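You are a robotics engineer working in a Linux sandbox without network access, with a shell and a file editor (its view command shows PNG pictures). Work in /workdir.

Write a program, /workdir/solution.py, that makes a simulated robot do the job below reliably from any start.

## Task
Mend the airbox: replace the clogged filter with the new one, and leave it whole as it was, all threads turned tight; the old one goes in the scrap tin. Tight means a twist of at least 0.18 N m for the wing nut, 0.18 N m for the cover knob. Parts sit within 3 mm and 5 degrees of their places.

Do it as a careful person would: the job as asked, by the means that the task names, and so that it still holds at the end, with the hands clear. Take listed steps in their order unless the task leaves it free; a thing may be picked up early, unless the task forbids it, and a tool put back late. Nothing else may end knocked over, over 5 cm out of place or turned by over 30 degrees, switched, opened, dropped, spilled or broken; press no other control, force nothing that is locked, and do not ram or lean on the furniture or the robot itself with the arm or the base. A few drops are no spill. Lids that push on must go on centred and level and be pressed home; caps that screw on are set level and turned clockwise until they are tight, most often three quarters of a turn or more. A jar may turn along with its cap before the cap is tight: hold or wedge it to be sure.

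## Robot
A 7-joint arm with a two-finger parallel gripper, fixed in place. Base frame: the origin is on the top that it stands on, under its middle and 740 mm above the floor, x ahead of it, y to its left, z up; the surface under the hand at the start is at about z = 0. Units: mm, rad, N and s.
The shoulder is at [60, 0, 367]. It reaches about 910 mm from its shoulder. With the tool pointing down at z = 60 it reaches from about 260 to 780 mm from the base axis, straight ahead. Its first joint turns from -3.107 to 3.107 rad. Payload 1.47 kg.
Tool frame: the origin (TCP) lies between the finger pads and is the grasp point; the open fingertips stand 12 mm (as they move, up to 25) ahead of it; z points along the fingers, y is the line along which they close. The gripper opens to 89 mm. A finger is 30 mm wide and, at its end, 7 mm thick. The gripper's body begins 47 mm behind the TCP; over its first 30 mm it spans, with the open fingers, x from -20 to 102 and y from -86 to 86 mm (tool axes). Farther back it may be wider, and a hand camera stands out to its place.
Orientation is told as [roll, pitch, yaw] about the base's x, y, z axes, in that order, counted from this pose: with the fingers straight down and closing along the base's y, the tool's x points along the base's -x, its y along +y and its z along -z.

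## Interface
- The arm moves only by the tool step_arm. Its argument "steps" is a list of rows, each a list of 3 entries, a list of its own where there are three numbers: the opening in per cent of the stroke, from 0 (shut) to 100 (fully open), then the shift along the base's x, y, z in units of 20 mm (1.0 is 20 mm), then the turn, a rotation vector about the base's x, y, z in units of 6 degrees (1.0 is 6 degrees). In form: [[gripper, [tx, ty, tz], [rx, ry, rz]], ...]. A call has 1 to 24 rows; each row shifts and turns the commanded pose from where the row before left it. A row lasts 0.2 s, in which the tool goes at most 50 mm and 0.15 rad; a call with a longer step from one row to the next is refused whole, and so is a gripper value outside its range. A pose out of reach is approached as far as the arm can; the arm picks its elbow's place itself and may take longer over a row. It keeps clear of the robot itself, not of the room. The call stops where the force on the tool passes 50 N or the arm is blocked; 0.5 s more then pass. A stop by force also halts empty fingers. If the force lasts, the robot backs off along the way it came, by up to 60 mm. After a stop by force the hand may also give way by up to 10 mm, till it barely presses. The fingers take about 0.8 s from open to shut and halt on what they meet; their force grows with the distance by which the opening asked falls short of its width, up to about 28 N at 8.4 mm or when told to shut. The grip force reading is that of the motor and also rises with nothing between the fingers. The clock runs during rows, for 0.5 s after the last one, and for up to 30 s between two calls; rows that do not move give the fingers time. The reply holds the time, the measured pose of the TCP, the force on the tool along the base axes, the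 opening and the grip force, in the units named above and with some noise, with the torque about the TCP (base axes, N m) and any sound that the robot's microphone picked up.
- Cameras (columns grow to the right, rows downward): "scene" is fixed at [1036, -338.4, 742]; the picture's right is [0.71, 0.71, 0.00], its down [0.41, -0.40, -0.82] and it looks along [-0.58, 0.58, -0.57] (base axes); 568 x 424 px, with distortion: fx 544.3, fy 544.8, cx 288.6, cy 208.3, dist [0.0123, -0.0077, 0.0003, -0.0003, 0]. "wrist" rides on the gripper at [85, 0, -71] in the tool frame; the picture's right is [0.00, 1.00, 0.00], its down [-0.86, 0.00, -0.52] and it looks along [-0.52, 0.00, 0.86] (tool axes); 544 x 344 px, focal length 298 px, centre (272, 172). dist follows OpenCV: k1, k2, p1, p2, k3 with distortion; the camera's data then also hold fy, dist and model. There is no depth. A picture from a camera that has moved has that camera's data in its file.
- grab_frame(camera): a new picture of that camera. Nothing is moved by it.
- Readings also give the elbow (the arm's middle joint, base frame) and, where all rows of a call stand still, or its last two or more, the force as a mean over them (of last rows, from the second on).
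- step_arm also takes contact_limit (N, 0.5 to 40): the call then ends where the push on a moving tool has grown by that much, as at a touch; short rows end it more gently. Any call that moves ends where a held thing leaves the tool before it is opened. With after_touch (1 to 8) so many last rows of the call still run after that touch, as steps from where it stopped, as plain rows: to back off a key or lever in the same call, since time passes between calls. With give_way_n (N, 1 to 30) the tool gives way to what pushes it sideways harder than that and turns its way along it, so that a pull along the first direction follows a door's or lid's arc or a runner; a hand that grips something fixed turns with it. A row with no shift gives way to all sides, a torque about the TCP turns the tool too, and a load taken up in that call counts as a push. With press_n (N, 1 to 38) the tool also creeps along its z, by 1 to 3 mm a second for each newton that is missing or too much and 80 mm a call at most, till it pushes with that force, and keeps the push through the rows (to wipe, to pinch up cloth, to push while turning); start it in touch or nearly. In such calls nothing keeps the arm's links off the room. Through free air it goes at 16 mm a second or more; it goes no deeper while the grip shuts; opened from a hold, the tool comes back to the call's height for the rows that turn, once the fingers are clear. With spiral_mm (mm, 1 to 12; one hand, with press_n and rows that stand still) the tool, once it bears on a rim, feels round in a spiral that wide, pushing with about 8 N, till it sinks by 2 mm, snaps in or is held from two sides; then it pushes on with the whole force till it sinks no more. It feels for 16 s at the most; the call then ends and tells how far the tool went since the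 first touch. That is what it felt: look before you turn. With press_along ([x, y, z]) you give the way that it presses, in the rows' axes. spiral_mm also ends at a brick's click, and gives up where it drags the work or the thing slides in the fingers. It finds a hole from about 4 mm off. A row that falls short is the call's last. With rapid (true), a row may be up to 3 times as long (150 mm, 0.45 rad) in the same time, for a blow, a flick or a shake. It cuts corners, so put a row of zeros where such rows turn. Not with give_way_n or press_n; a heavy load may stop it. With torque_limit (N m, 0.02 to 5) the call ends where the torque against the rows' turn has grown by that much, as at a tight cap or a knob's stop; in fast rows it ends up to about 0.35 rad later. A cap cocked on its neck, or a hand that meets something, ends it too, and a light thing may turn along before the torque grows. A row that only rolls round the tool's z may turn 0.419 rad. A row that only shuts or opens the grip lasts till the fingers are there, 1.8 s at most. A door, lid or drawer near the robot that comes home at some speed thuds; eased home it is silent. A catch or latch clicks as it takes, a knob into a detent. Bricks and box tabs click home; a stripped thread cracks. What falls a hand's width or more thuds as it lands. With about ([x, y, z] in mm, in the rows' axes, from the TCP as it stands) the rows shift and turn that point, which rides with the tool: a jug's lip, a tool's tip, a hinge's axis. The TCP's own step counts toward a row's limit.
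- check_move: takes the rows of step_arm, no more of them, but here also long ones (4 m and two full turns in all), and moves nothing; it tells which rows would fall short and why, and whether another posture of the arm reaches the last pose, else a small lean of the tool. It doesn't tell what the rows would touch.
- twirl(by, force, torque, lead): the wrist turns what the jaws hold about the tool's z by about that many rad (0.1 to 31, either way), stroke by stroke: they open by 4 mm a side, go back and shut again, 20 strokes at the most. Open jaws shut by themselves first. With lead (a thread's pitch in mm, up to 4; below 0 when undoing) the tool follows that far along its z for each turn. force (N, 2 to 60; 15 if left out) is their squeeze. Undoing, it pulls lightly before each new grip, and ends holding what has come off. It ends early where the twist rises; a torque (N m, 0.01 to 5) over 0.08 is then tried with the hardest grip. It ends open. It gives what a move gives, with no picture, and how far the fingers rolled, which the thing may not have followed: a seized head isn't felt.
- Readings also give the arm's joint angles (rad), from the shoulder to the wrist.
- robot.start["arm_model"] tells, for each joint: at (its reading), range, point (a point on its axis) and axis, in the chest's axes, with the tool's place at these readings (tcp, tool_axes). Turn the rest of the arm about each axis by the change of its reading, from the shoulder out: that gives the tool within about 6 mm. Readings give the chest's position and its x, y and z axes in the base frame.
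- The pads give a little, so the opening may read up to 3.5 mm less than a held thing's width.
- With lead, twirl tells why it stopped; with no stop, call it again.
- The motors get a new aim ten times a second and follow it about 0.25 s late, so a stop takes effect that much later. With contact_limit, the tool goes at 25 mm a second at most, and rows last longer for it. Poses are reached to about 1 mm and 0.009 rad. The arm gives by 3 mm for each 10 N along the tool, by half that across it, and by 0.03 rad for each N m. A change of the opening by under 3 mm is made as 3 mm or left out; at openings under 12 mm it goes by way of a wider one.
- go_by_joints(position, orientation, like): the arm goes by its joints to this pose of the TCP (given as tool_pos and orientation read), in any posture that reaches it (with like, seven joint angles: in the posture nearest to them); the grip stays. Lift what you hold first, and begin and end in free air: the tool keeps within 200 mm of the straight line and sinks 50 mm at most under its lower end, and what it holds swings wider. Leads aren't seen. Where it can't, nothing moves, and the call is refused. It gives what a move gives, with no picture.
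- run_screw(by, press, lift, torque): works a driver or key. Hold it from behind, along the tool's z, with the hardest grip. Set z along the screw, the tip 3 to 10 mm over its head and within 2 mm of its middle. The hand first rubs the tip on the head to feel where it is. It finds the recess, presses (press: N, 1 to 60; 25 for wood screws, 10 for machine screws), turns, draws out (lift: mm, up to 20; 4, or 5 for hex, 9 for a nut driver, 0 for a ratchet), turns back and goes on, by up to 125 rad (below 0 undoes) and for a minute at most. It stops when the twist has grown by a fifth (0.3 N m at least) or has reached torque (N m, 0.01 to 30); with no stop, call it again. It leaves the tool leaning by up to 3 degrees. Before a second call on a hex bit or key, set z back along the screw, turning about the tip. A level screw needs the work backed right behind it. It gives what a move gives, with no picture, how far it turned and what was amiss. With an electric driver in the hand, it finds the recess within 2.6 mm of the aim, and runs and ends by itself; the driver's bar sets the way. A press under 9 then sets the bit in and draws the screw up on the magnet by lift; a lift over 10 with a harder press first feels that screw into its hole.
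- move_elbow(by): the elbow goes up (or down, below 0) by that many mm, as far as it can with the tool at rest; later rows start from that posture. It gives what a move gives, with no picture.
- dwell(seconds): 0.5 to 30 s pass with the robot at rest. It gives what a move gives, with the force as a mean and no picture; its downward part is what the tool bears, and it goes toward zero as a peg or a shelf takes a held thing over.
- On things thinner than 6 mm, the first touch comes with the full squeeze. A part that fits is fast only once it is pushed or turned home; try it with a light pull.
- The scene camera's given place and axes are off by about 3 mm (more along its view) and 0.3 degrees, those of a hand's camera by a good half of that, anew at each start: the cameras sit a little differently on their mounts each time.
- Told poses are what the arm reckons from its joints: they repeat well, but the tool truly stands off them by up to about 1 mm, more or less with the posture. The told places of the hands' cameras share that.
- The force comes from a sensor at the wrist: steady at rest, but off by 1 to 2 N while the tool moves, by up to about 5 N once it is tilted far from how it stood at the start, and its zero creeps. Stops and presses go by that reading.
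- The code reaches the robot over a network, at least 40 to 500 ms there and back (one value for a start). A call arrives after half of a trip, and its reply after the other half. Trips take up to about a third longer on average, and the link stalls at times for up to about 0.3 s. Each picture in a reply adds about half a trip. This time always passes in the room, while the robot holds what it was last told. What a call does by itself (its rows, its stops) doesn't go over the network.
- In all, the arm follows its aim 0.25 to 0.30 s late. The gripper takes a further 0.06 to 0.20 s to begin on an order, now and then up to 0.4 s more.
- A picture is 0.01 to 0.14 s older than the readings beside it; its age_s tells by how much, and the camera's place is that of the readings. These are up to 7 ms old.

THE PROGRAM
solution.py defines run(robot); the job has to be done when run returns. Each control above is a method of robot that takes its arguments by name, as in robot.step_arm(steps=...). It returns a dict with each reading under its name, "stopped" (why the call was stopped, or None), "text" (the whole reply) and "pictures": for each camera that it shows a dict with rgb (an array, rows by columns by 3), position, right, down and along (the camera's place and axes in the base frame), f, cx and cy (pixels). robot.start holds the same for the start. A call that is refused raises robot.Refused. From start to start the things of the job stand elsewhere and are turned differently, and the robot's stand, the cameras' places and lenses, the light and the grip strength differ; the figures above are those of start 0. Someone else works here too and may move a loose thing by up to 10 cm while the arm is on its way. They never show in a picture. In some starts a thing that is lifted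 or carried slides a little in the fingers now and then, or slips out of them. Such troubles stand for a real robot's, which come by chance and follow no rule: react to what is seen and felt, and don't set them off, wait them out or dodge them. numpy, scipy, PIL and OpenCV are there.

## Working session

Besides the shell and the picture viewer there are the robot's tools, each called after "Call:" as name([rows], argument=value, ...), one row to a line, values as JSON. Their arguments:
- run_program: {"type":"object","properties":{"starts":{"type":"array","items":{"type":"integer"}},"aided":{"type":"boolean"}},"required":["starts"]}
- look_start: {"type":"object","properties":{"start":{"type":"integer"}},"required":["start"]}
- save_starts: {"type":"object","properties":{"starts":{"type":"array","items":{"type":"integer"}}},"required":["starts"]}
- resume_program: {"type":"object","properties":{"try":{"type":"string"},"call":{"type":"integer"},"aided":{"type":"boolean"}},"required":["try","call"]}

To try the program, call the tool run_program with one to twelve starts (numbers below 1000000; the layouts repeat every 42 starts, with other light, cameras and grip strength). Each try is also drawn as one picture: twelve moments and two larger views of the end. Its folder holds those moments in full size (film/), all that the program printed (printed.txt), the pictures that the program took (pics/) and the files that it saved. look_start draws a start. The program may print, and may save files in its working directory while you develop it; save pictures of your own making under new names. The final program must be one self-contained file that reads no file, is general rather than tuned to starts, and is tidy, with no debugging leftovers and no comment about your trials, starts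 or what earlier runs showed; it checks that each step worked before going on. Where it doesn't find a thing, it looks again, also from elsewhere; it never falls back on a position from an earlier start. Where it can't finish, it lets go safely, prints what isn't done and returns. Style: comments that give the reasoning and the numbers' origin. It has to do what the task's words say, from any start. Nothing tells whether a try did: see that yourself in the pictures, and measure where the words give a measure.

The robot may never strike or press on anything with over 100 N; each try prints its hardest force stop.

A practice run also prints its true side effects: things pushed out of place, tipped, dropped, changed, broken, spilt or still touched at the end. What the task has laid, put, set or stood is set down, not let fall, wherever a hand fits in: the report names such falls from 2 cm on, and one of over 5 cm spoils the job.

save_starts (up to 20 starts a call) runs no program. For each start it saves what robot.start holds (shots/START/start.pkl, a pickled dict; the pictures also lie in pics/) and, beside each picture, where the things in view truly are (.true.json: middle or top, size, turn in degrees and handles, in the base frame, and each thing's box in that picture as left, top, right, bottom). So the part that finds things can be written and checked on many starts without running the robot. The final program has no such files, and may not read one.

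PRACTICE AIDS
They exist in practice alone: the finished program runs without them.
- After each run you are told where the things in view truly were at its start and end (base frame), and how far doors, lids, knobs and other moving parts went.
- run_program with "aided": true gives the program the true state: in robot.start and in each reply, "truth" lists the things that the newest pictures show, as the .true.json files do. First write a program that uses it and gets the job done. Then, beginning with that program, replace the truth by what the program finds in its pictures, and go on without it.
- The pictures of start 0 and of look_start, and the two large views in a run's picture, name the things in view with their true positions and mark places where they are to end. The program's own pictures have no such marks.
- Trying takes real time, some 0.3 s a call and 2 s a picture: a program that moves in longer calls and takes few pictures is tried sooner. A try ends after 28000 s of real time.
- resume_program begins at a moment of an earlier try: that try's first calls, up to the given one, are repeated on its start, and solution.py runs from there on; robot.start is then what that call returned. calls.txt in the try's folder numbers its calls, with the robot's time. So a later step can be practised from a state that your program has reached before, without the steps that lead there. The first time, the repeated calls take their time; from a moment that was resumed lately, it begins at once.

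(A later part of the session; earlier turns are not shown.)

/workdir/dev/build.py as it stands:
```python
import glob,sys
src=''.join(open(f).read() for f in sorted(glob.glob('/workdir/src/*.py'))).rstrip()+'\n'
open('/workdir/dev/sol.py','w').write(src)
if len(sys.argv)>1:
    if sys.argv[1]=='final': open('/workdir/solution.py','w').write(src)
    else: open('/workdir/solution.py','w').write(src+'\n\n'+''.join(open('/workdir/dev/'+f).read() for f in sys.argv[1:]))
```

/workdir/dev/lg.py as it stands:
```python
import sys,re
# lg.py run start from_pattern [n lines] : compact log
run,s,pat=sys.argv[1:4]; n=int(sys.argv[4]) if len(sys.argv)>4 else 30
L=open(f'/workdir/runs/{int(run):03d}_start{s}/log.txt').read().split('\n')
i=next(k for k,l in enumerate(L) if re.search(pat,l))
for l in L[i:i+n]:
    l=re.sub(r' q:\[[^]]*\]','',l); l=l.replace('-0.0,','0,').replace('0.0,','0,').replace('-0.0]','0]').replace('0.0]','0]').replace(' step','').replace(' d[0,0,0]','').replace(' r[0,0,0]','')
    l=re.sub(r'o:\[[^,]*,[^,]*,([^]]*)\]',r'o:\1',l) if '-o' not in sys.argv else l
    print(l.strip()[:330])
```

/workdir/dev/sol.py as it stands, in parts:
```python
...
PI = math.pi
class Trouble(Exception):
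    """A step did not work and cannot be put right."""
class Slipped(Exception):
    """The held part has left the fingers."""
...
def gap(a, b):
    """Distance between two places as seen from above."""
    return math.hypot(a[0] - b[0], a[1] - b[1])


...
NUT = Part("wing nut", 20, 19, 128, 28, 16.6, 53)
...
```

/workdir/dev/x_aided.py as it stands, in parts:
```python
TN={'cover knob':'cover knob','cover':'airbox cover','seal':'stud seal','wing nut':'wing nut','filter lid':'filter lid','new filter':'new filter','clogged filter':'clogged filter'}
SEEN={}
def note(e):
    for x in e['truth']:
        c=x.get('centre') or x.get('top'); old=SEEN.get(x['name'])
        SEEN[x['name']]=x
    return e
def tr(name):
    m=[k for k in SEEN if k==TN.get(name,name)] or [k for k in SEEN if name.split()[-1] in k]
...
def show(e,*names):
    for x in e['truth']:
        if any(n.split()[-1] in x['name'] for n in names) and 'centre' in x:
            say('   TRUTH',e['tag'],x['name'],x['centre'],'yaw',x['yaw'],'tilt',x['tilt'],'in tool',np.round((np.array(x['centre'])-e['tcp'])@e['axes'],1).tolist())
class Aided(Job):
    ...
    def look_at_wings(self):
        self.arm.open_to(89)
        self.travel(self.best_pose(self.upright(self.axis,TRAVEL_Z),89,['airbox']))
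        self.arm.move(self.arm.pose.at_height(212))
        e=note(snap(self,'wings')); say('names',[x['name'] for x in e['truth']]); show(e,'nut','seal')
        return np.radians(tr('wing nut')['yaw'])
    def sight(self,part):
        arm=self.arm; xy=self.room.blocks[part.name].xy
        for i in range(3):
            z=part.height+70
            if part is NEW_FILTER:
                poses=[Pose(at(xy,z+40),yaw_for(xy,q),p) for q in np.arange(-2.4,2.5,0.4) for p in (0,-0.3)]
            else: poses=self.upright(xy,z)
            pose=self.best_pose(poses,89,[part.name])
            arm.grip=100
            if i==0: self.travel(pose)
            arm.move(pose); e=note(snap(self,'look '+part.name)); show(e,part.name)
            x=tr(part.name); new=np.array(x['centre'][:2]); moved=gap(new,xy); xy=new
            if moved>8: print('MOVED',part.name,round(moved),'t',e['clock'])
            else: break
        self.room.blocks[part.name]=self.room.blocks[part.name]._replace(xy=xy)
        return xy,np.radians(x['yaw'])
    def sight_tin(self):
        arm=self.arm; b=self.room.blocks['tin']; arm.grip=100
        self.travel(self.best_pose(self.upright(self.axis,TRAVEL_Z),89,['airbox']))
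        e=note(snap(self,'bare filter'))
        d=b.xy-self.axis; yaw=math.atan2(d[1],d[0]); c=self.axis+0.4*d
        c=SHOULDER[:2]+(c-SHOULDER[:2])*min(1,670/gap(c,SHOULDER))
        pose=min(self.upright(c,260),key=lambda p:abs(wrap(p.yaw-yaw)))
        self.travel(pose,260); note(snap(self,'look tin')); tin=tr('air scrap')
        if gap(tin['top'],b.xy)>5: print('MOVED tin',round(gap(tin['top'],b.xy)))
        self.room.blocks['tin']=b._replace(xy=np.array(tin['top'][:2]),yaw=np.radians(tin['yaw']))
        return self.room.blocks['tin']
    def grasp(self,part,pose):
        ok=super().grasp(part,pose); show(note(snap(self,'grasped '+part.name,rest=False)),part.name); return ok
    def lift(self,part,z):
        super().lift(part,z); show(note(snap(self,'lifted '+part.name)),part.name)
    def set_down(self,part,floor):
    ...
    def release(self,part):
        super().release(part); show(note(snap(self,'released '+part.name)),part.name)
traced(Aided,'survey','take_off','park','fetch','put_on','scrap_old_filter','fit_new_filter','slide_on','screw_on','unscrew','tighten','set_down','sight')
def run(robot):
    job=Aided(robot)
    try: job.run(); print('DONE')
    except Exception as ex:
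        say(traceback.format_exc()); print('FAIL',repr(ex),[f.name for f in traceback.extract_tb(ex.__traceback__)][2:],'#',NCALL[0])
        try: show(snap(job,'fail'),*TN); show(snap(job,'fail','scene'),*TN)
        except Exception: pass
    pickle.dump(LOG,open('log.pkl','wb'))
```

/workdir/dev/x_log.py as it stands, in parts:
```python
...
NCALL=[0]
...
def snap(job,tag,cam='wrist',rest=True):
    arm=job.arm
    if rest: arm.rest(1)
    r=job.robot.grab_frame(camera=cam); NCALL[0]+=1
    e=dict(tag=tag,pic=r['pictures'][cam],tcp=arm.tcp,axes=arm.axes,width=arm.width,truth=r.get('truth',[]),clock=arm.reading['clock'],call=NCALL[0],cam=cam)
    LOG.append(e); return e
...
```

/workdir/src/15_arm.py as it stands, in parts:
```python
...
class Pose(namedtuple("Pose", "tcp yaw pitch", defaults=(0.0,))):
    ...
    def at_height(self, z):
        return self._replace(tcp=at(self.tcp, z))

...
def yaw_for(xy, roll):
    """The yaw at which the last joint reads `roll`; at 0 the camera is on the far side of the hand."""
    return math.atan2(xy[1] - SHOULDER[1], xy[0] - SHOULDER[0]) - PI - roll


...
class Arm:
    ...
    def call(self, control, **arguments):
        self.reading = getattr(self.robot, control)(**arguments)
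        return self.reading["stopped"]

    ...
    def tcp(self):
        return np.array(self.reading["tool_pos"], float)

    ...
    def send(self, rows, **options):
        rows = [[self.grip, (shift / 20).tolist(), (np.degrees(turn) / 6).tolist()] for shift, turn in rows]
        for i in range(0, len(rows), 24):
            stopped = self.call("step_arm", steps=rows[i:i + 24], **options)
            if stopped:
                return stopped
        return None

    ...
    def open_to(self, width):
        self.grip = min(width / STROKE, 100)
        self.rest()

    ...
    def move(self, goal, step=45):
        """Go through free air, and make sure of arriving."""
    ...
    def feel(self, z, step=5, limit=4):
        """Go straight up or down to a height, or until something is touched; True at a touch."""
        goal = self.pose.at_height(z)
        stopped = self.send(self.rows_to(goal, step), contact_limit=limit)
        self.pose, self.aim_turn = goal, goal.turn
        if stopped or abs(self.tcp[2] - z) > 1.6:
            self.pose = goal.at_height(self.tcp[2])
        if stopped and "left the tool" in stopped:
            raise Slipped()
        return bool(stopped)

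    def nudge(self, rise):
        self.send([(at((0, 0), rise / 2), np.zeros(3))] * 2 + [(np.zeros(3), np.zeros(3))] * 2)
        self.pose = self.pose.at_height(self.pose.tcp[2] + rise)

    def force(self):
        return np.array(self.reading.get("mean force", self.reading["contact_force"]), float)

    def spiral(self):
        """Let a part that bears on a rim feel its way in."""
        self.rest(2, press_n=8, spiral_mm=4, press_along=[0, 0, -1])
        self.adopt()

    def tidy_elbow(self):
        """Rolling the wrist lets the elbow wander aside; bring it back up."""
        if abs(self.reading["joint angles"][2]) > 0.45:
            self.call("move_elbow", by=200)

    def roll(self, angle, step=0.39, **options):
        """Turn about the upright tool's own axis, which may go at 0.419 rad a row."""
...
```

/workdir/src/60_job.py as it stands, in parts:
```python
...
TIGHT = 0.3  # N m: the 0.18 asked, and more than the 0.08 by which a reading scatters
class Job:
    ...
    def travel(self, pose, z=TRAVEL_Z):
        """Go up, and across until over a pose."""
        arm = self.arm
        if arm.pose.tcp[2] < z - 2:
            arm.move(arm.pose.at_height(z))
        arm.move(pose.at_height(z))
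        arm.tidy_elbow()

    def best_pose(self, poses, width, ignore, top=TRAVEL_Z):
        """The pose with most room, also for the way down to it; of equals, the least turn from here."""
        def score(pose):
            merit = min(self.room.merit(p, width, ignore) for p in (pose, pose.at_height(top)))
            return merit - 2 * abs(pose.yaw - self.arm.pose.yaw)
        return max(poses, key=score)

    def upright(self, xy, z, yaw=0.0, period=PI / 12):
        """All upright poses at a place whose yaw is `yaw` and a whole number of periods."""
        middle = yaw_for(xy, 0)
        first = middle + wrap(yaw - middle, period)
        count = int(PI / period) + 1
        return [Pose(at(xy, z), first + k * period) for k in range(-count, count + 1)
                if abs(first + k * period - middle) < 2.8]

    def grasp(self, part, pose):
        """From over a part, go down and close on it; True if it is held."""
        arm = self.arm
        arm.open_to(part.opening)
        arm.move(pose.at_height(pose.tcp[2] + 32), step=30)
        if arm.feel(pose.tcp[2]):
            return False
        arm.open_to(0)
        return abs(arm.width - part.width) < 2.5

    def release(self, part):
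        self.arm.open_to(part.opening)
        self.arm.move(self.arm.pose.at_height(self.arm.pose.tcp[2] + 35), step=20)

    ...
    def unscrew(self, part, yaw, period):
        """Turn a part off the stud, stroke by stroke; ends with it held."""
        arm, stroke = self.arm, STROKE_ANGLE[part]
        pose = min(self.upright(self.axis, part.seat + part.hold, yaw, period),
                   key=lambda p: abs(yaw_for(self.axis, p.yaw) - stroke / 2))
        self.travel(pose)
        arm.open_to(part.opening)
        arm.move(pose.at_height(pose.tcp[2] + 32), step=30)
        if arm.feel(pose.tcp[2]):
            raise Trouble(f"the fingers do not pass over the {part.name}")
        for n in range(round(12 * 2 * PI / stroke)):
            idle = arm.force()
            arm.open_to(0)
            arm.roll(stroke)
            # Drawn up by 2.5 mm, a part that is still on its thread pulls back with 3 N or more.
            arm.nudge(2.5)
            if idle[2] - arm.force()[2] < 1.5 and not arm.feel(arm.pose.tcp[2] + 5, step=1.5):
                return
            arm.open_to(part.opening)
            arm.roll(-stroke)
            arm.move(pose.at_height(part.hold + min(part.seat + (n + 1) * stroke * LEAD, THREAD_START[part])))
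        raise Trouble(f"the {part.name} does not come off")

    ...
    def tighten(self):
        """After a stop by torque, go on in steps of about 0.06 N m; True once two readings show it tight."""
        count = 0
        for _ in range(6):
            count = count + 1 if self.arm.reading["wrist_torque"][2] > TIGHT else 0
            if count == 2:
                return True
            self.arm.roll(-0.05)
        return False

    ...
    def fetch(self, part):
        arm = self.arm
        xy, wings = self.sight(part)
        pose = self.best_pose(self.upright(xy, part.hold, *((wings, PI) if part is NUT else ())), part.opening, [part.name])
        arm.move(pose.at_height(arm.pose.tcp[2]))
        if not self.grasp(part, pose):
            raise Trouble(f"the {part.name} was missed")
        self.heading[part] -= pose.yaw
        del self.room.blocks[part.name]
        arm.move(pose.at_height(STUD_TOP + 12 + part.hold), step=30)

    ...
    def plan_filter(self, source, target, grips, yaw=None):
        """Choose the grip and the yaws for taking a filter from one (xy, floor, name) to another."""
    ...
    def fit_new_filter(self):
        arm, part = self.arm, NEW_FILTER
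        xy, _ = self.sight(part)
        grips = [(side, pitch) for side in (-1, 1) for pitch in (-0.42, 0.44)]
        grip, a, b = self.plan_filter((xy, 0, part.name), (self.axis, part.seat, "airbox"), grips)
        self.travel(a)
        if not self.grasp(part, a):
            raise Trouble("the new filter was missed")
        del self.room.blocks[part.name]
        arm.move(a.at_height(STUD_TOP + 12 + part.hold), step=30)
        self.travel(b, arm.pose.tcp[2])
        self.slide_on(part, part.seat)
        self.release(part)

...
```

View /tmp/m.png

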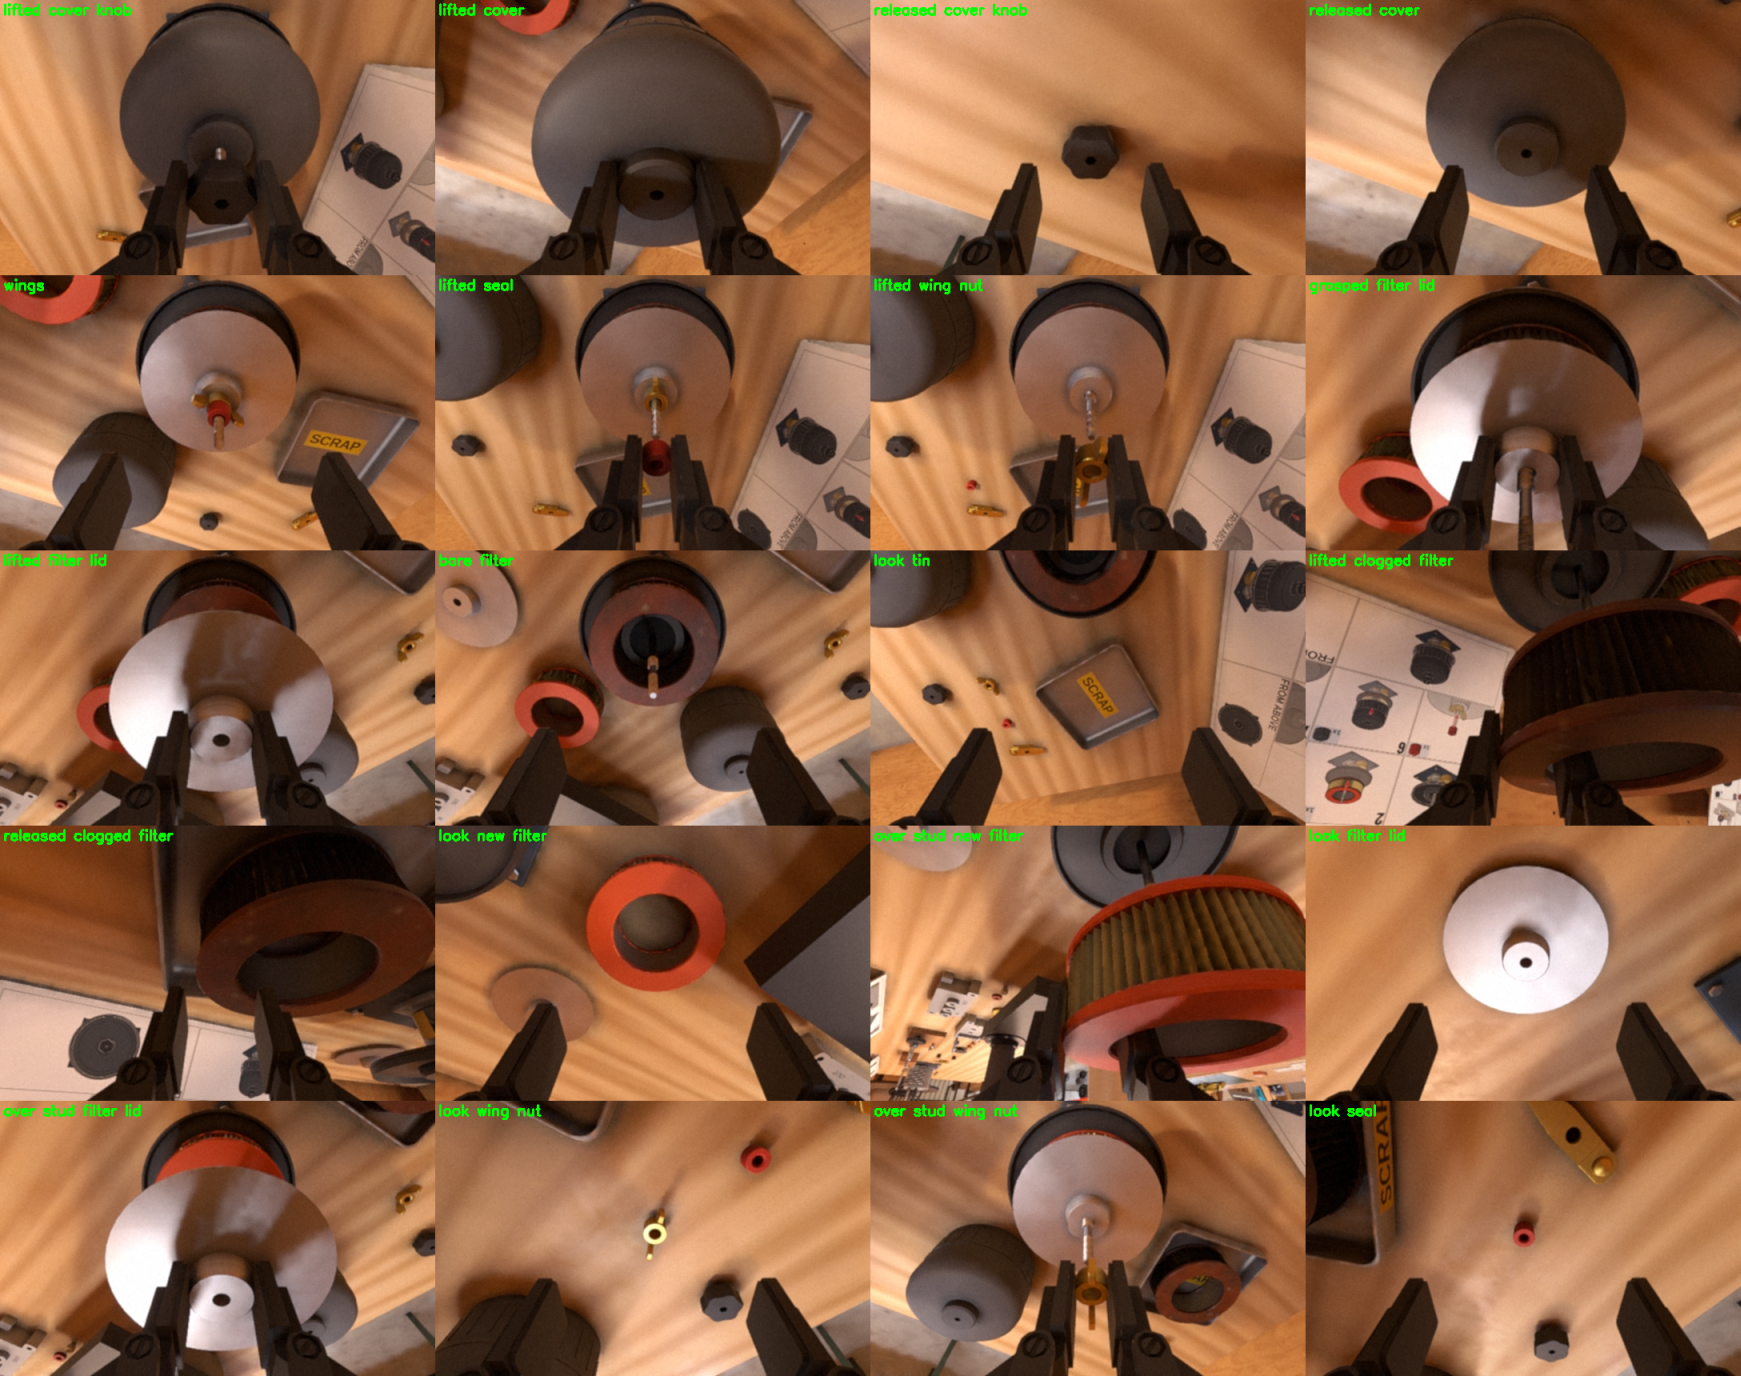

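```bash
cd /workdir
python3 - <<'E'
p='/workdir/src/60_job.py'; s=open(p).read()
s=s.replace('''        arm.move(pose.at_height(z))
        arm.tidy_elbow()''','''        if not pose.pitch and not arm.pose.pitch:
            turn = yaw_for(arm.pose.tcp, yaw_for(pose.tcp, pose.yaw)) - arm.pose.yaw
            if abs(turn) > 0.8:
                arm.roll(turn)
        arm.move(pose.at_height(z))
        arm.tidy_elbow()''')
s=s.replace('''            idle = arm.force()
            arm.open_to(0)
            arm.roll(stroke)
            # Drawn up by 2.5 mm, a part that is still on its thread pulls back with 3 N or more.
            arm.nudge(2.5)
            if idle[2] - arm.force()[2] < 1.5 and not arm.feel(arm.pose.tcp[2] + 5, step=1.5):
                return
''','''            arm.open_to(0)
            arm.roll(stroke)
            # A light pull tells whether the thread still holds.
            if not arm.feel(arm.pose.tcp[2] + 9, step=1.5, limit=7):
                return
''')
s=s.replace('''        count = 0
        for _ in range(6):
            count = count + 1 if self.arm.reading["wrist_torque"][2] > TIGHT else 0
            if count == 2:
                return True
            self.arm.roll(-0.05)
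        return False''','''        readings = []
        for _ in range(14):
            self.arm.roll(-0.05)
            readings.append(self.arm.reading["wrist_torque"][2])
            if sum(torque > TIGHT for torque in readings) == 2:
                return True
            if len(readings) > 5 and max(readings[-3:]) < 0.1:
                break
        return False''')
s=s.replace("return abs(arm.width - part.width) < 2.5","return -4 < arm.width - part.width < 2.5")
s=s.replace('''        if arm.feel(pose.tcp[2]):
            return False
        arm.open_to(0)''','''        self.hook(part, "pre")
        if arm.feel(pose.tcp[2]):
            return False
        self.hook(part, "at")
        arm.open_to(0)''')
s=s.replace('''        xy, wings = self.sight(part)
        pose = self.best_pose(self.upright(xy, part.hold, *((wings, PI) if part is NUT else ())), part.opening, [part.name])
        arm.move(pose.at_height(arm.pose.tcp[2]))
        if not self.grasp(part, pose):
            raise Trouble(f"the {part.name} was missed")
''','''        for _ in range(3):
            xy, wings = self.sight(part)
            pose = self.best_pose(self.upright(xy, part.hold, *((wings, PI) if part is NUT else ())), part.opening, [part.name])
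            arm.move(pose.at_height(arm.pose.tcp[2]))
            if self.grasp(part, pose):
                break
            self.release(part)
        else:
            raise Trouble(f"the {part.name} was missed")
''')
s=s.replace('''        xy, _ = self.sight(part)
        grips = [(side, pitch) for side in (-1, 1) for pitch in (-0.42, 0.44)]
        grip, a, b = self.plan_filter((xy, 0, part.name), (self.axis, part.seat, "airbox"), grips)
        self.travel(a)
        if not self.grasp(part, a):
            raise Trouble("the new filter was missed")
''','''        for _ in range(3):
            xy, _ = self.sight(part)
            grips = [(side, pitch) for side in (-1, 1) for pitch in (-0.42, 0.44)]
            grip, a, b = self.plan_filter((xy, 0, part.name), (self.axis, part.seat, "airbox"), grips)
            self.travel(a)
            if self.grasp(part, a):
                break
            self.release(part)
        else:
            raise Trouble("the new filter was missed")
''')
open(p,'w').write(s)
p='/workdir/src/15_arm.py'; s=open(p).read()
i=s.index("    def nudge"); j=s.index("    def spiral")
s=s[:i]+s[j:]
s=s.replace('''        if stopped:
            near = yaw_for''','''        if stopped and "left the tool" in stopped:
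            raise Slipped()
        if stopped:
            near = yaw_for''')
open(p,'w').write(s)
p='/workdir/dev/x_aided.py'; s=open(p).read()
s=s.replace("if any(n.split()[-1] in x['name'] for n in names) and 'centre' in x:","if any(TN.get(n,n)==x['name'] for n in names) and 'centre' in x:")
s=s.replace("show(e,'nut','seal')","show(e,'wing nut','seal')")
s=s.replace('''    for x in e['truth']:
        c=x.get('centre') or x.get('top'); old=SEEN.get(x['name'])
''','''    for x in e['truth']:
        c=x.get('centre') or x.get('top'); old=SEEN.get(x['name'])
        if old and x['name'] not in BUSY and gap(c,old.get('centre') or old.get('top'))>6:
            print('MOVED',x['name'],round(gap(c,old.get('centre') or old.get('top'))),'seen at',e.get('tag'),'#',NCALL[0])
''').replace("SEEN={}","SEEN={}; BUSY=set()")
s=s.replace("            if moved>8: print('MOVED',part.name,round(moved),'t',e['clock'])\n            else: break","            if moved<8: break")
s=s.replace("        if gap(tin['top'],b.xy)>5: print('MOVED tin',round(gap(tin['top'],b.xy)))\n","")
s=s.replace('''    def lift(self,part,z):
''','''    def hook(self,part,tag): show(note(snap(self,tag+' '+part.name)),part.name)
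    def lift(self,part,z):
        BUSY.add(TN[part.name])
''')
s=s.replace("show(note(snap(self,'grasped '+part.name,rest=False)),part.name); return ok","show(note(snap(self,'grasped '+part.name,rest=False)),part.name)\n        if ok: BUSY.add(TN[part.name])\n        return ok")
s=s.replace("show(note(snap(self,'released '+part.name)),part.name)","show(note(snap(self,'released '+part.name)),part.name); BUSY.clear()")
s=s.replace("            if i==0: self.travel(pose)","            if i==0: self.travel(pose); show(note(snap(self,'far '+part.name)),part.name)")
s=s.replace("        try: show(snap(job,'fail'),*TN)","        try: job.arm.call('dwell',seconds=2); show(snap(job,'fail'),*TN)")
open(p,'w').write(s)
E
python3 dev/build.py x_log.py x_aided.py
```

```text
(no output)
```

Call:
run_program(starts=[2,3,4,5,7,8,9,10,12,13,15,20], aided=true)

```text
start 2: the program ran to its end; ended at 162 s after 113 calls; force stops 0; side effects: none; picture: runs/021_start2/film.png
truly, at the start (base frame, mm): new filter middle [304.0, 142.0, 23.0], turned 132.0 degrees; airbox cover middle [480.0, 240.0, 117.0], turned 0.0 degrees; cover knob middle [480.0, 240.0, 178.0], turned 0.0 degrees; air scrap top [688.0, 250.0, 4.0], turned 11.0 degrees
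truly, at the end (base frame, mm): new filter middle [304.0, 142.0, 23.0], turned 132.0 degrees; filter lid middle [480.0, 240.0, 117.0], turned 0.0 degrees; stud seal middle [480.0, 240.0, 146.0], turned 0.0 degrees; airbox cover middle [406.0, -59.0, 51.0], turned -16.0 degrees; wing nut middle [480.0, 240.0, 138.0], turned 0.0 degrees; cover knob middle [751.0, 111.0, 10.0], turned -134.0 degrees; clogged filter middle [480.0, 240.0, 89.0], turned 0.0 degrees; air scrap top [688.0, 250.0, 4.0], turned 11.0 degrees; scrap tin middle [688.0, 250.0, 14.0], turned 11.0 degrees; rocker arm middle [780.0, 48.0, 7.0], turned -12.0 degrees
FAIL Slipped() ['g', 'park', 'travel', 'move'] # 108

start 3: the program ran to its end; ended at 744 s after 499 calls; force stops 0; side effects: air nut is still touched; air seal is still touched; picture: runs/021_start3/film.png
truly, at the start (base frame, mm): new filter middle [325.0, 261.0, 23.0], turned -137.0 degrees; airbox cover middle [480.0, 290.0, 117.0], turned 0.0 degrees; cover knob middle [480.0, 290.0, 178.0], turned 0.0 degrees; air scrap top [715.0, 303.0, 4.0], turned -8.0 degrees
truly, at the end (base frame, mm): new filter middle [481.0, 289.0, 89.0], turned -129.0 degrees; filter lid middle [481.0, 290.0, 116.0], turned 0.0 degrees; stud seal middle [480.0, 290.0, 151.0], turned -38.0 degrees; airbox cover middle [430.0, 100.0, 51.0], turned -45.0 degrees; wing nut middle [480.0, 290.0, 137.0], turned 90.0 degrees; clogged filter middle [719.0, 305.0, 27.0], turned 8.0 degrees; scrap tin middle [715.0, 303.0, 14.0], turned -8.0 degrees; leaflet middle [649.0, 538.0, 133.0], turned -4.0 degrees; rocker arm middle [780.0, 98.0, 7.0], turned -12.0 degrees
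FAIL Trouble('the seal does not go on') ['g', 'put_on', 'g', 'slide_on', 'slide_on'] # 494

start 4: the program ran to its end; ended at 951 s after 609 calls; force stops 0; side effects: none; picture: runs/021_start4/film.png
truly, at the start (base frame, mm): new filter middle [250.0, 249.0, 23.0], turned 149.0 degrees; airbox cover middle [430.0, 240.0, 117.0], turned 0.0 degrees; cover knob middle [430.0, 240.0, 178.0], turned 0.0 degrees; air scrap top [637.0, 239.0, 4.0], turned -22.0 degrees
truly, at the end (base frame, mm): airbox cover middle [431.0, 241.0, 117.0], turned 0.0 degrees; cover knob middle [430.0, 240.0, 178.0], turned 29.0 degrees; clogged filter middle [632.0, 236.0, 27.0], turned 7.0 degrees; air scrap top [637.0, 239.0, 4.0], turned -22.0 degrees; leaflet middle [452.0, 472.0, 133.0], turned 1.0 degrees; scrap tin middle [637.0, 239.0, 14.0], turned -22.0 degrees
MOVED flange nut 55 seen at pre new filter # 317
MOVED flange nut 55 seen at at new filter # 320
MOVED flange nut 55 seen at at new filter # 320
MOVED flange nut 55 seen at grasped new filter # 322
MOVED flange nut 55 seen at grasped new filter # 322
MOVED flange nut 55 seen at released new filter # 336
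DONE

start 5: the program ran to its end; ended at 772 s after 502 calls; force stops 0; side effects: air nut is still touched; air seal is still touched; picture: runs/021_start5/film.png
truly, at the start (base frame, mm): new filter middle [275.0, 377.0, 23.0], turned -6.0 degrees; airbox cover middle [430.0, 290.0, 117.0], turned 0.0 degrees; cover knob middle [430.0, 290.0, 178.0], turned 0.0 degrees; air scrap top [530.0, 159.0, 4.0], turned 16.0 degrees; scrap tin middle [530.0, 159.0, 14.0], turned 16.0 degrees
truly, at the end (base frame, mm): new filter middle [430.0, 291.0, 89.0], turned -11.0 degrees; filter lid middle [430.0, 290.0, 116.0], turned 0.0 degrees; stud seal middle [430.0, 290.0, 151.0], turned 70.0 degrees; airbox cover middle [340.0, 101.0, 51.0], turned 0.0 degrees; wing nut middle [430.0, 290.0, 137.0], turned 90.0 degrees; cover knob middle [572.0, 7.0, 10.0], turned 180.0 degrees; clogged filter middle [527.0, 153.0, 27.0], turned -6.0 degrees; scrap tin middle [530.0, 159.0, 14.0], turned 16.0 degrees; leaflet middle [587.0, 568.0, 133.0], turned 3.0 degrees; rocker arm middle [730.0, 98.0, 7.0], turned -12.0 degrees
MOVED flange nut 55 seen at far seal # 468
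FAIL Trouble('the seal does not go on') ['g', 'put_on', 'g', 'slide_on', 'slide_on'] # 497

start 7: the program ran to its end; ended at 225 s after 153 calls; force stops 0; side effects: air seal is still touched; picture: runs/021_start7/film.png
truly, at the start (base frame, mm): new filter middle [59.0, 394.0, 23.0], turned 141.0 degrees; airbox cover middle [170.0, 509.0, 117.0], turned 45.0 degrees; cover knob middle [170.0, 509.0, 178.0], turned 45.0 degrees; air scrap top [367.0, 640.0, 4.0], turned 36.0 degrees
truly, at the end (base frame, mm): new filter middle [59.0, 394.0, 23.0], turned 141.0 degrees; filter lid middle [170.0, 509.0, 117.0], turned 45.0 degrees; stud seal middle [-121.0, 349.0, 170.0], turned 45.0 degrees; airbox cover middle [270.0, 339.0, 51.0], turned 45.0 degrees; wing nut middle [170.0, 509.0, 138.0], turned 45.0 degrees; cover knob middle [490.0, 530.0, 10.0], turned 130.0 degrees; clogged filter middle [170.0, 509.0, 89.0], turned 45.0 degrees; air scrap top [367.0, 640.0, 4.0], turned 36.0 degrees; vent plug middle [-115.0, 179.0, 9.0], turned 45.0 degrees; gear cover middle [-244.0, 173.0, 23.0], turned 45.0 degrees; cluster gear middle [-180.0, 53.0, 16.0], turned 45.0 degrees; leaflet middle [49.0, 715.0, 133.0], turned 44.0 degrees
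FAIL Trouble('the arm cannot reach a pose that it needs') ['g', 'park', 'g', 'set_down', 'set_down', 'move'] # 148

start 8: the program ran to its end; ended at 924 s after 599 calls; force stops 0; side effects: none; picture: runs/021_start8/film.png
truly, at the start (base frame, mm): new filter middle [306.0, 186.0, 23.0], turned 4.0 degrees; airbox cover middle [480.0, 240.0, 117.0], turned 0.0 degrees; cover knob middle [480.0, 240.0, 178.0], turned 0.0 degrees; air scrap top [653.0, 231.0, 4.0], turned -9.0 degrees
truly, at the end (base frame, mm): airbox cover middle [481.0, 240.0, 117.0], turned 0.0 degrees; cover knob middle [480.0, 240.0, 178.0], turned 77.0 degrees; clogged filter middle [647.0, 229.0, 27.0], turned -7.0 degrees; air scrap top [653.0, 231.0, 4.0], turned -9.0 degrees; leaflet middle [545.0, 445.0, 133.0], turned 4.0 degrees; scrap tin middle [653.0, 231.0, 14.0], turned -9.0 degrees
DONE

start 9: the program ran to its end; ended at 706 s after 494 calls; force stops 0; side effects: air nut is still touched; air seal is still touched; picture: runs/021_start9/film.png
truly, at the start (base frame, mm): new filter middle [262.0, 260.0, 23.0], turned -122.0 degrees; airbox cover middle [430.0, 290.0, 117.0], turned 0.0 degrees; cover knob middle [430.0, 290.0, 178.0], turned 0.0 degrees; air scrap top [664.0, 269.0, 4.0], turned -37.0 degrees
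truly, at the end (base frame, mm): new filter middle [430.0, 289.0, 89.0], turned -118.0 degrees; filter lid middle [431.0, 290.0, 116.0], turned 0.0 degrees; stud seal middle [430.0, 291.0, 149.0], turned -75.0 degrees; airbox cover middle [390.0, 90.0, 51.0], turned -15.0 degrees; wing nut middle [430.0, 290.0, 137.0], turned 95.0 degrees; cover knob middle [140.0, 410.0, 10.0], turned -105.0 degrees; clogged filter middle [659.0, 269.0, 27.0], turned 0.0 degrees; air scrap top [664.0, 269.0, 4.0], turned -37.0 degrees; scrap tin middle [664.0, 269.0, 14.0], turned -37.0 degrees; leaflet middle [513.0, 571.0, 133.0], turned -2.0 degrees; rocker arm middle [730.0, 98.0, 7.0], turned -12.0 degrees
FAIL Trouble('the seal does not go on') ['g', 'put_on', 'g', 'slide_on', 'slide_on'] # 489

start 10: the program ran to its end; ended at 1019 s after 617 calls; force stops 0; side effects: none; picture: runs/021_start10/film.png
truly, at the start (base frame, mm): new filter middle [28.0, 355.0, 23.0], turned -115.0 degrees; airbox cover middle [99.0, 509.0, 117.0], turned 45.0 degrees; cover knob middle [99.0, 509.0, 178.0], turned 45.0 degrees; air scrap top [277.0, 637.0, 4.0], turned 44.0 degrees; leaflet middle [44.0, 808.0, 133.0], turned 47.0 degrees
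truly, at the end (base frame, mm): airbox cover middle [98.0, 509.0, 117.0], turned 45.0 degrees; cover knob middle [99.0, 509.0, 178.0], turned -57.0 degrees; clogged filter middle [276.0, 643.0, 27.0], turned 49.0 degrees; air scrap top [277.0, 637.0, 4.0], turned 44.0 degrees; scrap tin middle [277.0, 637.0, 14.0], turned 44.0 degrees; leaflet middle [44.0, 808.0, 133.0], turned 47.0 degrees
MOVED flange nut 55 seen at carried seal # 147
MOVED flange nut 55 seen at released seal # 154
MOVED flange nut 55 seen at far filter lid # 350
MOVED flange nut 55 seen at far seal # 476
MOVED flange nut 55 seen at far seal # 476
MOVED flange nut 55 seen at look seal # 479
DONE

start 12: the program ran to its end; ended at 823 s after 512 calls; force stops 0; side effects: air nut is still touched; air seal is still touched; picture: runs/021_start12/film.png
truly, at the start (base frame, mm): new filter middle [341.0, 79.0, 23.0], turned -121.0 degrees; airbox cover middle [380.0, 240.0, 117.0], turned 0.0 degrees; cover knob middle [380.0, 240.0, 178.0], turned 0.0 degrees; air scrap top [616.0, 203.0, 4.0], turned -14.0 degrees; leaflet middle [523.0, 485.0, 133.0], turned 10.0 degrees
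truly, at the end (base frame, mm): new filter middle [380.0, 240.0, 89.0], turned -117.0 degrees; filter lid middle [380.0, 241.0, 116.0], turned -4.0 degrees; stud seal middle [380.0, 241.0, 151.0], turned -121.0 degrees; airbox cover middle [510.0, 30.0, 51.0], turned -30.0 degrees; wing nut middle [380.0, 240.0, 137.0], turned 86.0 degrees; cover knob middle [210.0, 330.0, 10.0], turned -120.0 degrees; clogged filter middle [611.0, 203.0, 27.0], turned 1.0 degrees; scrap tin middle [616.0, 203.0, 14.0], turned -14.0 degrees; leaflet middle [523.0, 485.0, 133.0], turned 10.0 degrees; rocker arm middle [680.0, 48.0, 7.0], turned -12.0 degrees
FAIL Trouble('the seal does not go on') ['g', 'put_on', 'g', 'slide_on', 'slide_on'] # 507

start 13: the program ran to its end; ended at 809 s after 515 calls; force stops 0; side effects: air nut is still touched; air seal is still touched; picture: runs/021_start13/film.png
truly, at the start (base frame, mm): new filter middle [269.0, 189.0, 23.0], turned 109.0 degrees; airbox cover middle [430.0, 290.0, 117.0], turned 0.0 degrees; cover knob middle [430.0, 290.0, 178.0], turned 0.0 degrees; air scrap top [617.0, 279.0, 4.0], turned 6.0 degrees; leaflet middle [502.0, 523.0, 133.0], turned -9.0 degrees; scrap tin middle [617.0, 279.0, 14.0], turned 6.0 degrees
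truly, at the end (base frame, mm): new filter middle [431.0, 291.0, 89.0], turned 156.0 degrees; filter lid middle [431.0, 290.0, 116.0], turned -1.0 degrees; stud seal middle [430.0, 291.0, 151.0], turned 63.0 degrees; airbox cover middle [431.0, 70.0, 51.0], turned 0.0 degrees; wing nut middle [430.0, 290.0, 137.0], turned -92.0 degrees; cover knob middle [630.0, 50.0, 10.0], turned 179.0 degrees; clogged filter middle [613.0, 276.0, 27.0], turned 6.0 degrees; air scrap top [617.0, 279.0, 4.0], turned 6.0 degrees; scrap tin middle [617.0, 279.0, 14.0], turned 6.0 degrees; leaflet middle [502.0, 523.0, 133.0], turned -9.0 degrees
MOVED flange nut 55 seen at pre new filter # 330
MOVED flange nut 55 seen at at new filter # 333
MOVED flange nut 55 seen at far seal # 481
FAIL Trouble('the seal does not go on') ['g', 'put_on', 'g', 'slide_on', 'slide_on'] # 510

start 15: the program ran to its end; ended at 483 s after 342 calls; force stops 0; side effects: air element is still touched; picture: runs/021_start15/film.png
truly, at the start (base frame, mm): new filter middle [248.0, 366.0, 23.0], turned 88.0 degrees; airbox cover middle [241.0, 580.0, 117.0], turned 45.0 degrees; cover knob middle [241.0, 580.0, 178.0], turned 45.0 degrees; air scrap top [449.0, 584.0, 4.0], turned 32.0 degrees
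truly, at the end (base frame, mm): new filter middle [244.0, 481.0, 215.0], turned 86.0 degrees; filter lid middle [411.0, 370.0, 12.0], turned 45.0 degrees; stud seal middle [351.0, 460.0, 6.0], turned -30.0 degrees; airbox cover middle [71.0, 480.0, 51.0], turned 45.0 degrees; wing nut middle [531.0, 450.0, 10.0], turned 148.0 degrees; cover knob middle [361.0, 280.0, 10.0], turned 135.0 degrees; clogged filter middle [444.0, 583.0, 27.0], turned 46.0 degrees; air scrap top [449.0, 584.0, 4.0], turned 32.0 degrees; scrap tin middle [449.0, 584.0, 14.0], turned 32.0 degrees; leaflet middle [145.0, 834.0, 133.0], turned 50.0 degrees; rocker arm middle [588.0, 656.0, 7.0], turned 33.0 degrees
FAIL Trouble('the arm cannot reach a pose that it needs') ['g', 'fit_new_filter', 'travel', 'move'] # 337

start 20: the program ran to its end; ended at 879 s after 604 calls; force stops 0; side effects: none; picture: runs/021_start20/film.png
truly, at the start (base frame, mm): new filter middle [197.0, 188.0, 23.0], turned 133.0 degrees; airbox cover middle [330.0, 290.0, 117.0], turned 0.0 degrees; cover knob middle [330.0, 290.0, 178.0], turned 0.0 degrees; air scrap top [452.0, 140.0, 4.0], turned -33.0 degrees; leaflet middle [367.0, 542.0, 133.0], turned -1.0 degrees
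truly, at the end (base frame, mm): airbox cover middle [331.0, 290.0, 117.0], turned 0.0 degrees; cover knob middle [330.0, 290.0, 178.0], turned -84.0 degrees; clogged filter middle [448.0, 136.0, 27.0], turned 7.0 degrees; air scrap top [452.0, 140.0, 4.0], turned -33.0 degrees; leaflet middle [367.0, 542.0, 133.0], turned -1.0 degrees; scrap tin middle [452.0, 140.0, 14.0], turned -33.0 degrees
MOVED flange nut 55 seen at at new filter # 326
MOVED flange nut 55 seen at far filter lid # 344
DONE
```

```bash
cd /workdir && echo SLIP; python3 dev/lg.py 21 2 '> take_off cover #' 40 | grep -v '^File\|^~\|^\^' | cut -c1-250 | sed -n '10,20p;34,42p'; echo REACH7; python3 dev/lg.py 21 7 '> park seal' 12 | cut -c1-300 | tail -8; grep '#14[3-8]' runs/021_start7/log.txt | grep -o 'q:\[[^]]*\]'; echo REACH15; grep '#33[1-7] ' runs/021_start15/log.txt | cut -c1-330; for s in 3 4 9; do echo SEAL $s;  python3 dev/lg.py 21 $s '>> slide_on seal' 9 | cut -c1-260 | sed -n '3,9p'; done
```

```text
SLIP
TRUTH at cover airbox cover [480, 240, 117.0] yaw 0.0 tilt 0 in tool [0.3, 0.6, 66.1]
#102 149 n1 g0  p:[480.5,240.3,183.0] o:-0.262 mF:[-0.2,-0.27,0.77] T:[-0.06,0.07,0] w:38.5 g:28.0
TRUTH grasped cover airbox cover [480, 241.0, 117.0] yaw 0.0 tilt 0 in tool [0.7, 0.7, 66.0]
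#104 154 n24 g0 d[0,0,115.8] contac=12 p:[480.2,240.3,297.9] o:-0.262 F:[0,-0.4,-1.2] T:[0.05,0.01,0.01] w:38.5 g:28.6
#105 155 n2 g0 d[0,0,9.7] contac=12 p:[480.7,239.6,307.5] o:-0.262 F:[0,0,-1.4] T:[-0.01,0,0.01] w:38.5 g:28.3
#106 156 n1 g0  p:[480.5,239.7,307.5] o:-0.262 mF:[0.07,0.02,-1.42] T:[-0.01,0.03,0.01] w:38.5 g:27.7
TRUTH lifted cover airbox cover [480, 240, 242.0] yaw 0.0 tilt 0 in tool [0.6, 0.3, 65.5]
> park cover #107
#108 158 n5 g0 d[-30.2,-210,0] r[0,0,-0.26]  p:[450.5,32.4,307.3] o:-0.515 F:[0,-0.3,-0.1] T:[0.03,0,0.01] w:0.0 g:20.8 heard:thud stopped in row 5:the held thing left the tool; the commanded pose is now the measured one
Traceback (most recent call last):
try: job.run(); print('DONE')
REACH7
TRUTH carried seal stud seal [-121.0, 349.0, 198.0] yaw 45.0 tilt 0 in tool [-0.8, 0, 21.1]
#141 213 n5 g0 d[0,0,-136.5]  p:[-120,349.2,191.2] o:-2.356 F:[0.3,0.1,0] T:[-0.01,0.03,-0.01] w:14.9 g:28.0 out of reach,approached as far as the arm can:row 2 (row 2:the arm would meet the robot's body; short by 27.0 mm and 0.0 rad)
#142 214 n2 g0  p:[-120.2,349.3,191.4] o:-2.356 mF:[0.21,0.03,-0.01] T:[-0.01,0.02,-0.01] w:14.9 g:27.2
#143 215 n4 g0 d[0,-0.2,-108.9]  p:[-120.2,349.3,191.4] o:-2.356 F:[0.2,0,-0.1] T:[0.01,0.03,-0.01] w:14.9 g:27.7 out of reach,approached as far as the arm can:row 1 (row 1:the arm would meet the robot's body; short by 27.0 mm and 0.0 rad)
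#144 216 n2 g0  p:[-120.2,349.3,191.4] o:-2.356 mF:[0.25,0.03,-0.04] T:[-0.02,0.03,-0.01] w:14.9 g:28.6
#145 217 n4 g0 d[0,-0.2,-108.9]  p:[-120.2,349.3,191.4] o:-2.356 F:[0.3,0.1,0] T:[-0.01,0.04,-0.02] w:14.9 g:28.2 out of reach,approached as far as the arm can:row 1 (row 1:the arm would meet the robot's body; short by 27.0 mm and 0.0 rad)
#146 218 n2 g0  p:[-120.2,349.3,191.4] o:-2.356 mF:[0.21,0.04,-0.03] T:[0,0.03,-0.01] w:14.9 g:27.8
#147 219 n4 g0 d[0,-0.2,-108.9]  p:[-120.2,349.3,191.4] o:-2.356 F:[0.1,0.1,-0.1] T:[-0.01,0.01,-0.02] w:14.9 g:28.4 out of reach,approached as far as the arm can:row 1 (row 1:the arm would meet the robot's body; short by 27.0 mm and 0.0 rad)
q:[2.953,-0.038,-0.909,2.505,-0.051,0.66,1.3]
q:[2.953,-0.038,-0.909,2.505,-0.051,0.66,1.3]
q:[2.953,-0.038,-0.909,2.505,-0.051,0.66,1.3]
q:[2.953,-0.038,-0.909,2.505,-0.051,0.66,1.3]
q:[2.953,-0.038,-0.909,2.505,-0.051,0.66,1.3]
q:[2.953,-0.038,-0.909,2.505,-0.051,0.66,1.3]
REACH15
  #331 473 step n2 g0 d[0.0,0.0,0.0] r[0.0,0.0,0.0]  p:[273.1,515.1,238.3] o:[0.005,0.441,-0.615] mF:[-0.24,-0.43,-0.49] T:[0.08,-0.08,0.02] w:26.5 g:27.7 q:[3.06,-1.309,-1.571,1.833,-0.991,1.196,-0.857]
  #332 474 step n3 g0 d[-1.9,96.2,-0.7] r[-0.0,0.0,-0.06]  p:[273.1,515.1,238.3] o:[0.005,0.441,-0.615] F:[-0.4,-0.4,-0.6] T:[0.07,-0.1,0.02] w:26.5 g:27.7 q:[3.06,-1.309,-1.571,1.831,-0.991,1.196,-0.857] out of reach,approached as far as the arm can:row 1 (row 1:joint 1 at its end (1 is at the shoulder); short by 32.0 mm and 0.
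  #333 475 step n2 g0 d[0.0,0.0,0.0] r[0.0,0.0,0.0]  p:[273.1,515.1,238.3] o:[0.005,0.441,-0.615] mF:[-0.25,-0.45,-0.49] T:[0.06,-0.09,0.02] w:26.5 g:28.3 q:[3.06,-1.309,-1.571,1.831,-0.991,1.196,-0.857]
  #334 475 step n3 g0 d[-1.9,96.2,-0.7] r[-0.0,0.0,-0.06]  p:[273.1,515.1,238.3] o:[0.005,0.441,-0.615] F:[-0.3,-0.4,-0.5] T:[0.07,-0.1,0.02] w:26.5 g:27.9 q:[3.06,-1.309,-1.571,1.831,-0.991,1.196,-0.857] out of reach,approached as far as the arm can:row 1 (row 1:joint 1 at its end (1 is at the shoulder); short by 32.0 mm and 0.
  #335 476 step n2 g0 d[0.0,0.0,0.0] r[0.0,0.0,0.0]  p:[273.1,515.1,238.3] o:[0.005,0.441,-0.615] mF:[-0.26,-0.46,-0.49] T:[0.07,-0.1,0.01] w:26.5 g:27.8 q:[3.06,-1.309,-1.571,1.831,-0.991,1.196,-0.857]
  #336 477 step n3 g0 d[-1.9,96.2,-0.7] r[-0.0,0.0,-0.06]  p:[273.1,515.1,238.3] o:[0.005,0.441,-0.615] F:[-0.3,-0.5,-0.4] T:[0.08,-0.1,0.01] w:26.5 g:28.4 q:[3.06,-1.309,-1.571,1.831,-0.991,1.196,-0.857] out of reach,approached as far as the arm can:row 1 (row 1:joint 1 at its end (1 is at the shoulder); short by 32.0 mm and 0.
  #337 478 step n2 g0 d[0.0,0.0,0.0] r[0.0,0.0,0.0]  p:[273.1,515.1,238.3] o:[0.005,0.441,-0.615] mF:[-0.28,-0.48,-0.5] T:[0.08,-0.08,0.02] w:26.5 g:27.7 q:[3.06,-1.309,-1.571,1.831,-0.991,1.196,-0.857]
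SEAL 3
TRUTH over stud seal stud seal [480, 290, 198.0] yaw -40.0 tilt 0 in tool [0.1, 0.3, 20.8]
#484 706 n16 g0 d[0,0,-46.2] contac=4 p:[480.2,290.5,204.9] o:-2.009 F:[-0.2,-0.7,0.4] T:[-0.03,-0.02,-0.02] w:11.9 g:27.6 stopped in row 7:TOUCH
#485 711 n2 g0 press_=8,spiral=4,press_=[0, 0, -1] p:[480.4,289.3,171.7] o:-2.007 mF:[-0.69,-0.5,3.94] T:[-0.04,0.01,0] w:14.3 g:28.2 the tool went since the first touch:[0.4,-1.0,-33.2] stopped in row 2:it sank and bears again,or is held from two sides; the c
#486 712 n1 g0 d[0,0,0.8] contac=4 p:[480.4,289.3,171.8] o:-2.009 F:[0.1,0,0.1] T:[-0.05,-0.02,-0.01] w:14.3 g:27.6
#487 713 n6 g0 d[0,0,-9.0] contac=3 p:[480.4,289.3,171.9] o:-2.009 F:[0.1,-0.2,0.3] T:[-0.03,0.02,-0.02] w:14.3 g:28.1 stopped in row 3:TOUCH
#488 720 n2 g0 press_=8,spiral=4,press_=[0, 0, -1] p:[479.5,288.9,171.6] o:-1.997 mF:[-0.23,-0.19,7.45] T:[-0.07,-0.02,0] w:14.3 g:28.0 the tool went since the first touch:[-1.0,-0.5,0] stopped in row 2:it sank and bears again,or is held from two sides; the co
#489 721 n2 g0 d[0,0,0.9] r[0.01,0.02,0] contac=4 p:[479.8,288.8,172.1] o:-1.998 F:[0.6,0.1,0.8] T:[-0.07,-0.01,-0.02] w:14.3 g:28.6
SEAL 4
TRUTH over stud seal stud seal [431.0, 241.0, 198.0] yaw -156.0 tilt 0 in tool [-1.0, -1.0, 20.9]
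#484 731 n16 g0 d[0,0,-46.4] contac=4 p:[429.7,240.5,205.8] o:1.208 F:[-0.1,-0.8,0.1] T:[0.07,0.02,0.01] w:12.0 g:28.1 stopped in row 7:TOUCH
#485 736 n2 g0 press_=8,spiral=4,press_=[0, 0, -1] p:[429.6,239.1,171.5] o:1.209 mF:[-0.53,-1.21,3.14] T:[0.11,0.02,0.02] w:14.4 g:27.8 the tool went since the first touch:[-0.3,-1.4,-34.0] stopped in row 2:it sank and bears again,or is held from two sides; th
#486 736 n1 g0 d[0,0,1.0] contac=4 p:[429.4,239.0,172.6] o:1.209 F:[0.2,-0.6,-0.4] T:[0.08,0.04,0.01] w:14.4 g:28.2
#487 738 n6 g0 d[0,0,-9.0] contac=3 p:[429.9,239.2,172.0] o:1.21 F:[0,-0.5,0.1] T:[0.08,0.03,0.01] w:14.4 g:28.1 stopped in row 3:TOUCH
#488 745 n2 g0 press_=8,spiral=4,press_=[0, 0, -1] p:[428.4,238.9,171.5] o:1.218 mF:[0,-1.79,7.17] T:[0.09,0.03,0.02] w:14.4 g:28.0 the tool went since the first touch:[-1.4,-0.5,-0.1] stopped in row 2:it sank and bears again,or is held from two sides; the com
#489 746 n2 g0 d[0,0,1.0] r[0.01,0.02,0] contac=4 p:[428.5,238.5,172.3] o:1.216 F:[2.4,-1.1,-0.4] T:[0.05,-0.04,0.02] w:14.4 g:27.9
SEAL 9
TRUTH over stud seal stud seal [430, 290, 198.0] yaw -79.0 tilt 0 in tool [-0.1, 0.4, 20.5]
#479 659 n16 g0 d[0,0,-46.3] contac=4 p:[430.1,290.3,203.7] o:-1.897 F:[0.7,0.7,-0.5] T:[-0.03,0.06,0.02] w:12.5 g:27.6 stopped in row 7:TOUCH
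#480 664 n2 g0 press_=8,spiral=4,press_=[0, 0, -1] p:[429.4,290.1,171.8] o:-1.897 mF:[-0.25,-0.21,3.36] T:[-0.09,0.08,0.01] w:14.8 g:28.4 the tool went since the first touch:[-0.8,-0.4,-30.9] stopped in row 2:it sank and bears again,or is held from two sides; 
#481 665 n1 g0 d[0,0,0.7] contac=4 p:[429.6,290,172.0] o:-1.897 F:[1.1,0.3,0.6] T:[-0.11,0.12,0.02] w:14.8 g:27.9
#482 666 n6 g0 d[0,0,-9.0] contac=3 p:[429.5,290.1,172.0] o:-1.897 F:[0.6,0.6,-0.7] T:[-0.07,0.09,0.02] w:14.8 g:28.2 stopped in row 3:TOUCH
#483 674 n2 g0 press_=8,spiral=4,press_=[0, 0, -1] p:[430.7,290.4,171.8] o:-1.892 mF:[0.36,-1.0,7.66] T:[-0.08,0.11,0.02] w:14.8 g:28.5 the tool went since the first touch:[1.0,0.2,0.1] stopped in row 2:it sank and bears again,or is held from two sides; the co
#484 675 n1 g0 d[0,0,0.7] r[0,-0.01,0] contac=4 p:[430.4,290.7,172.0] o:-1.894 F:[0.6,0.5,-0.1] T:[-0.06,0.06,0.01] w:14.8 g:27.8
```

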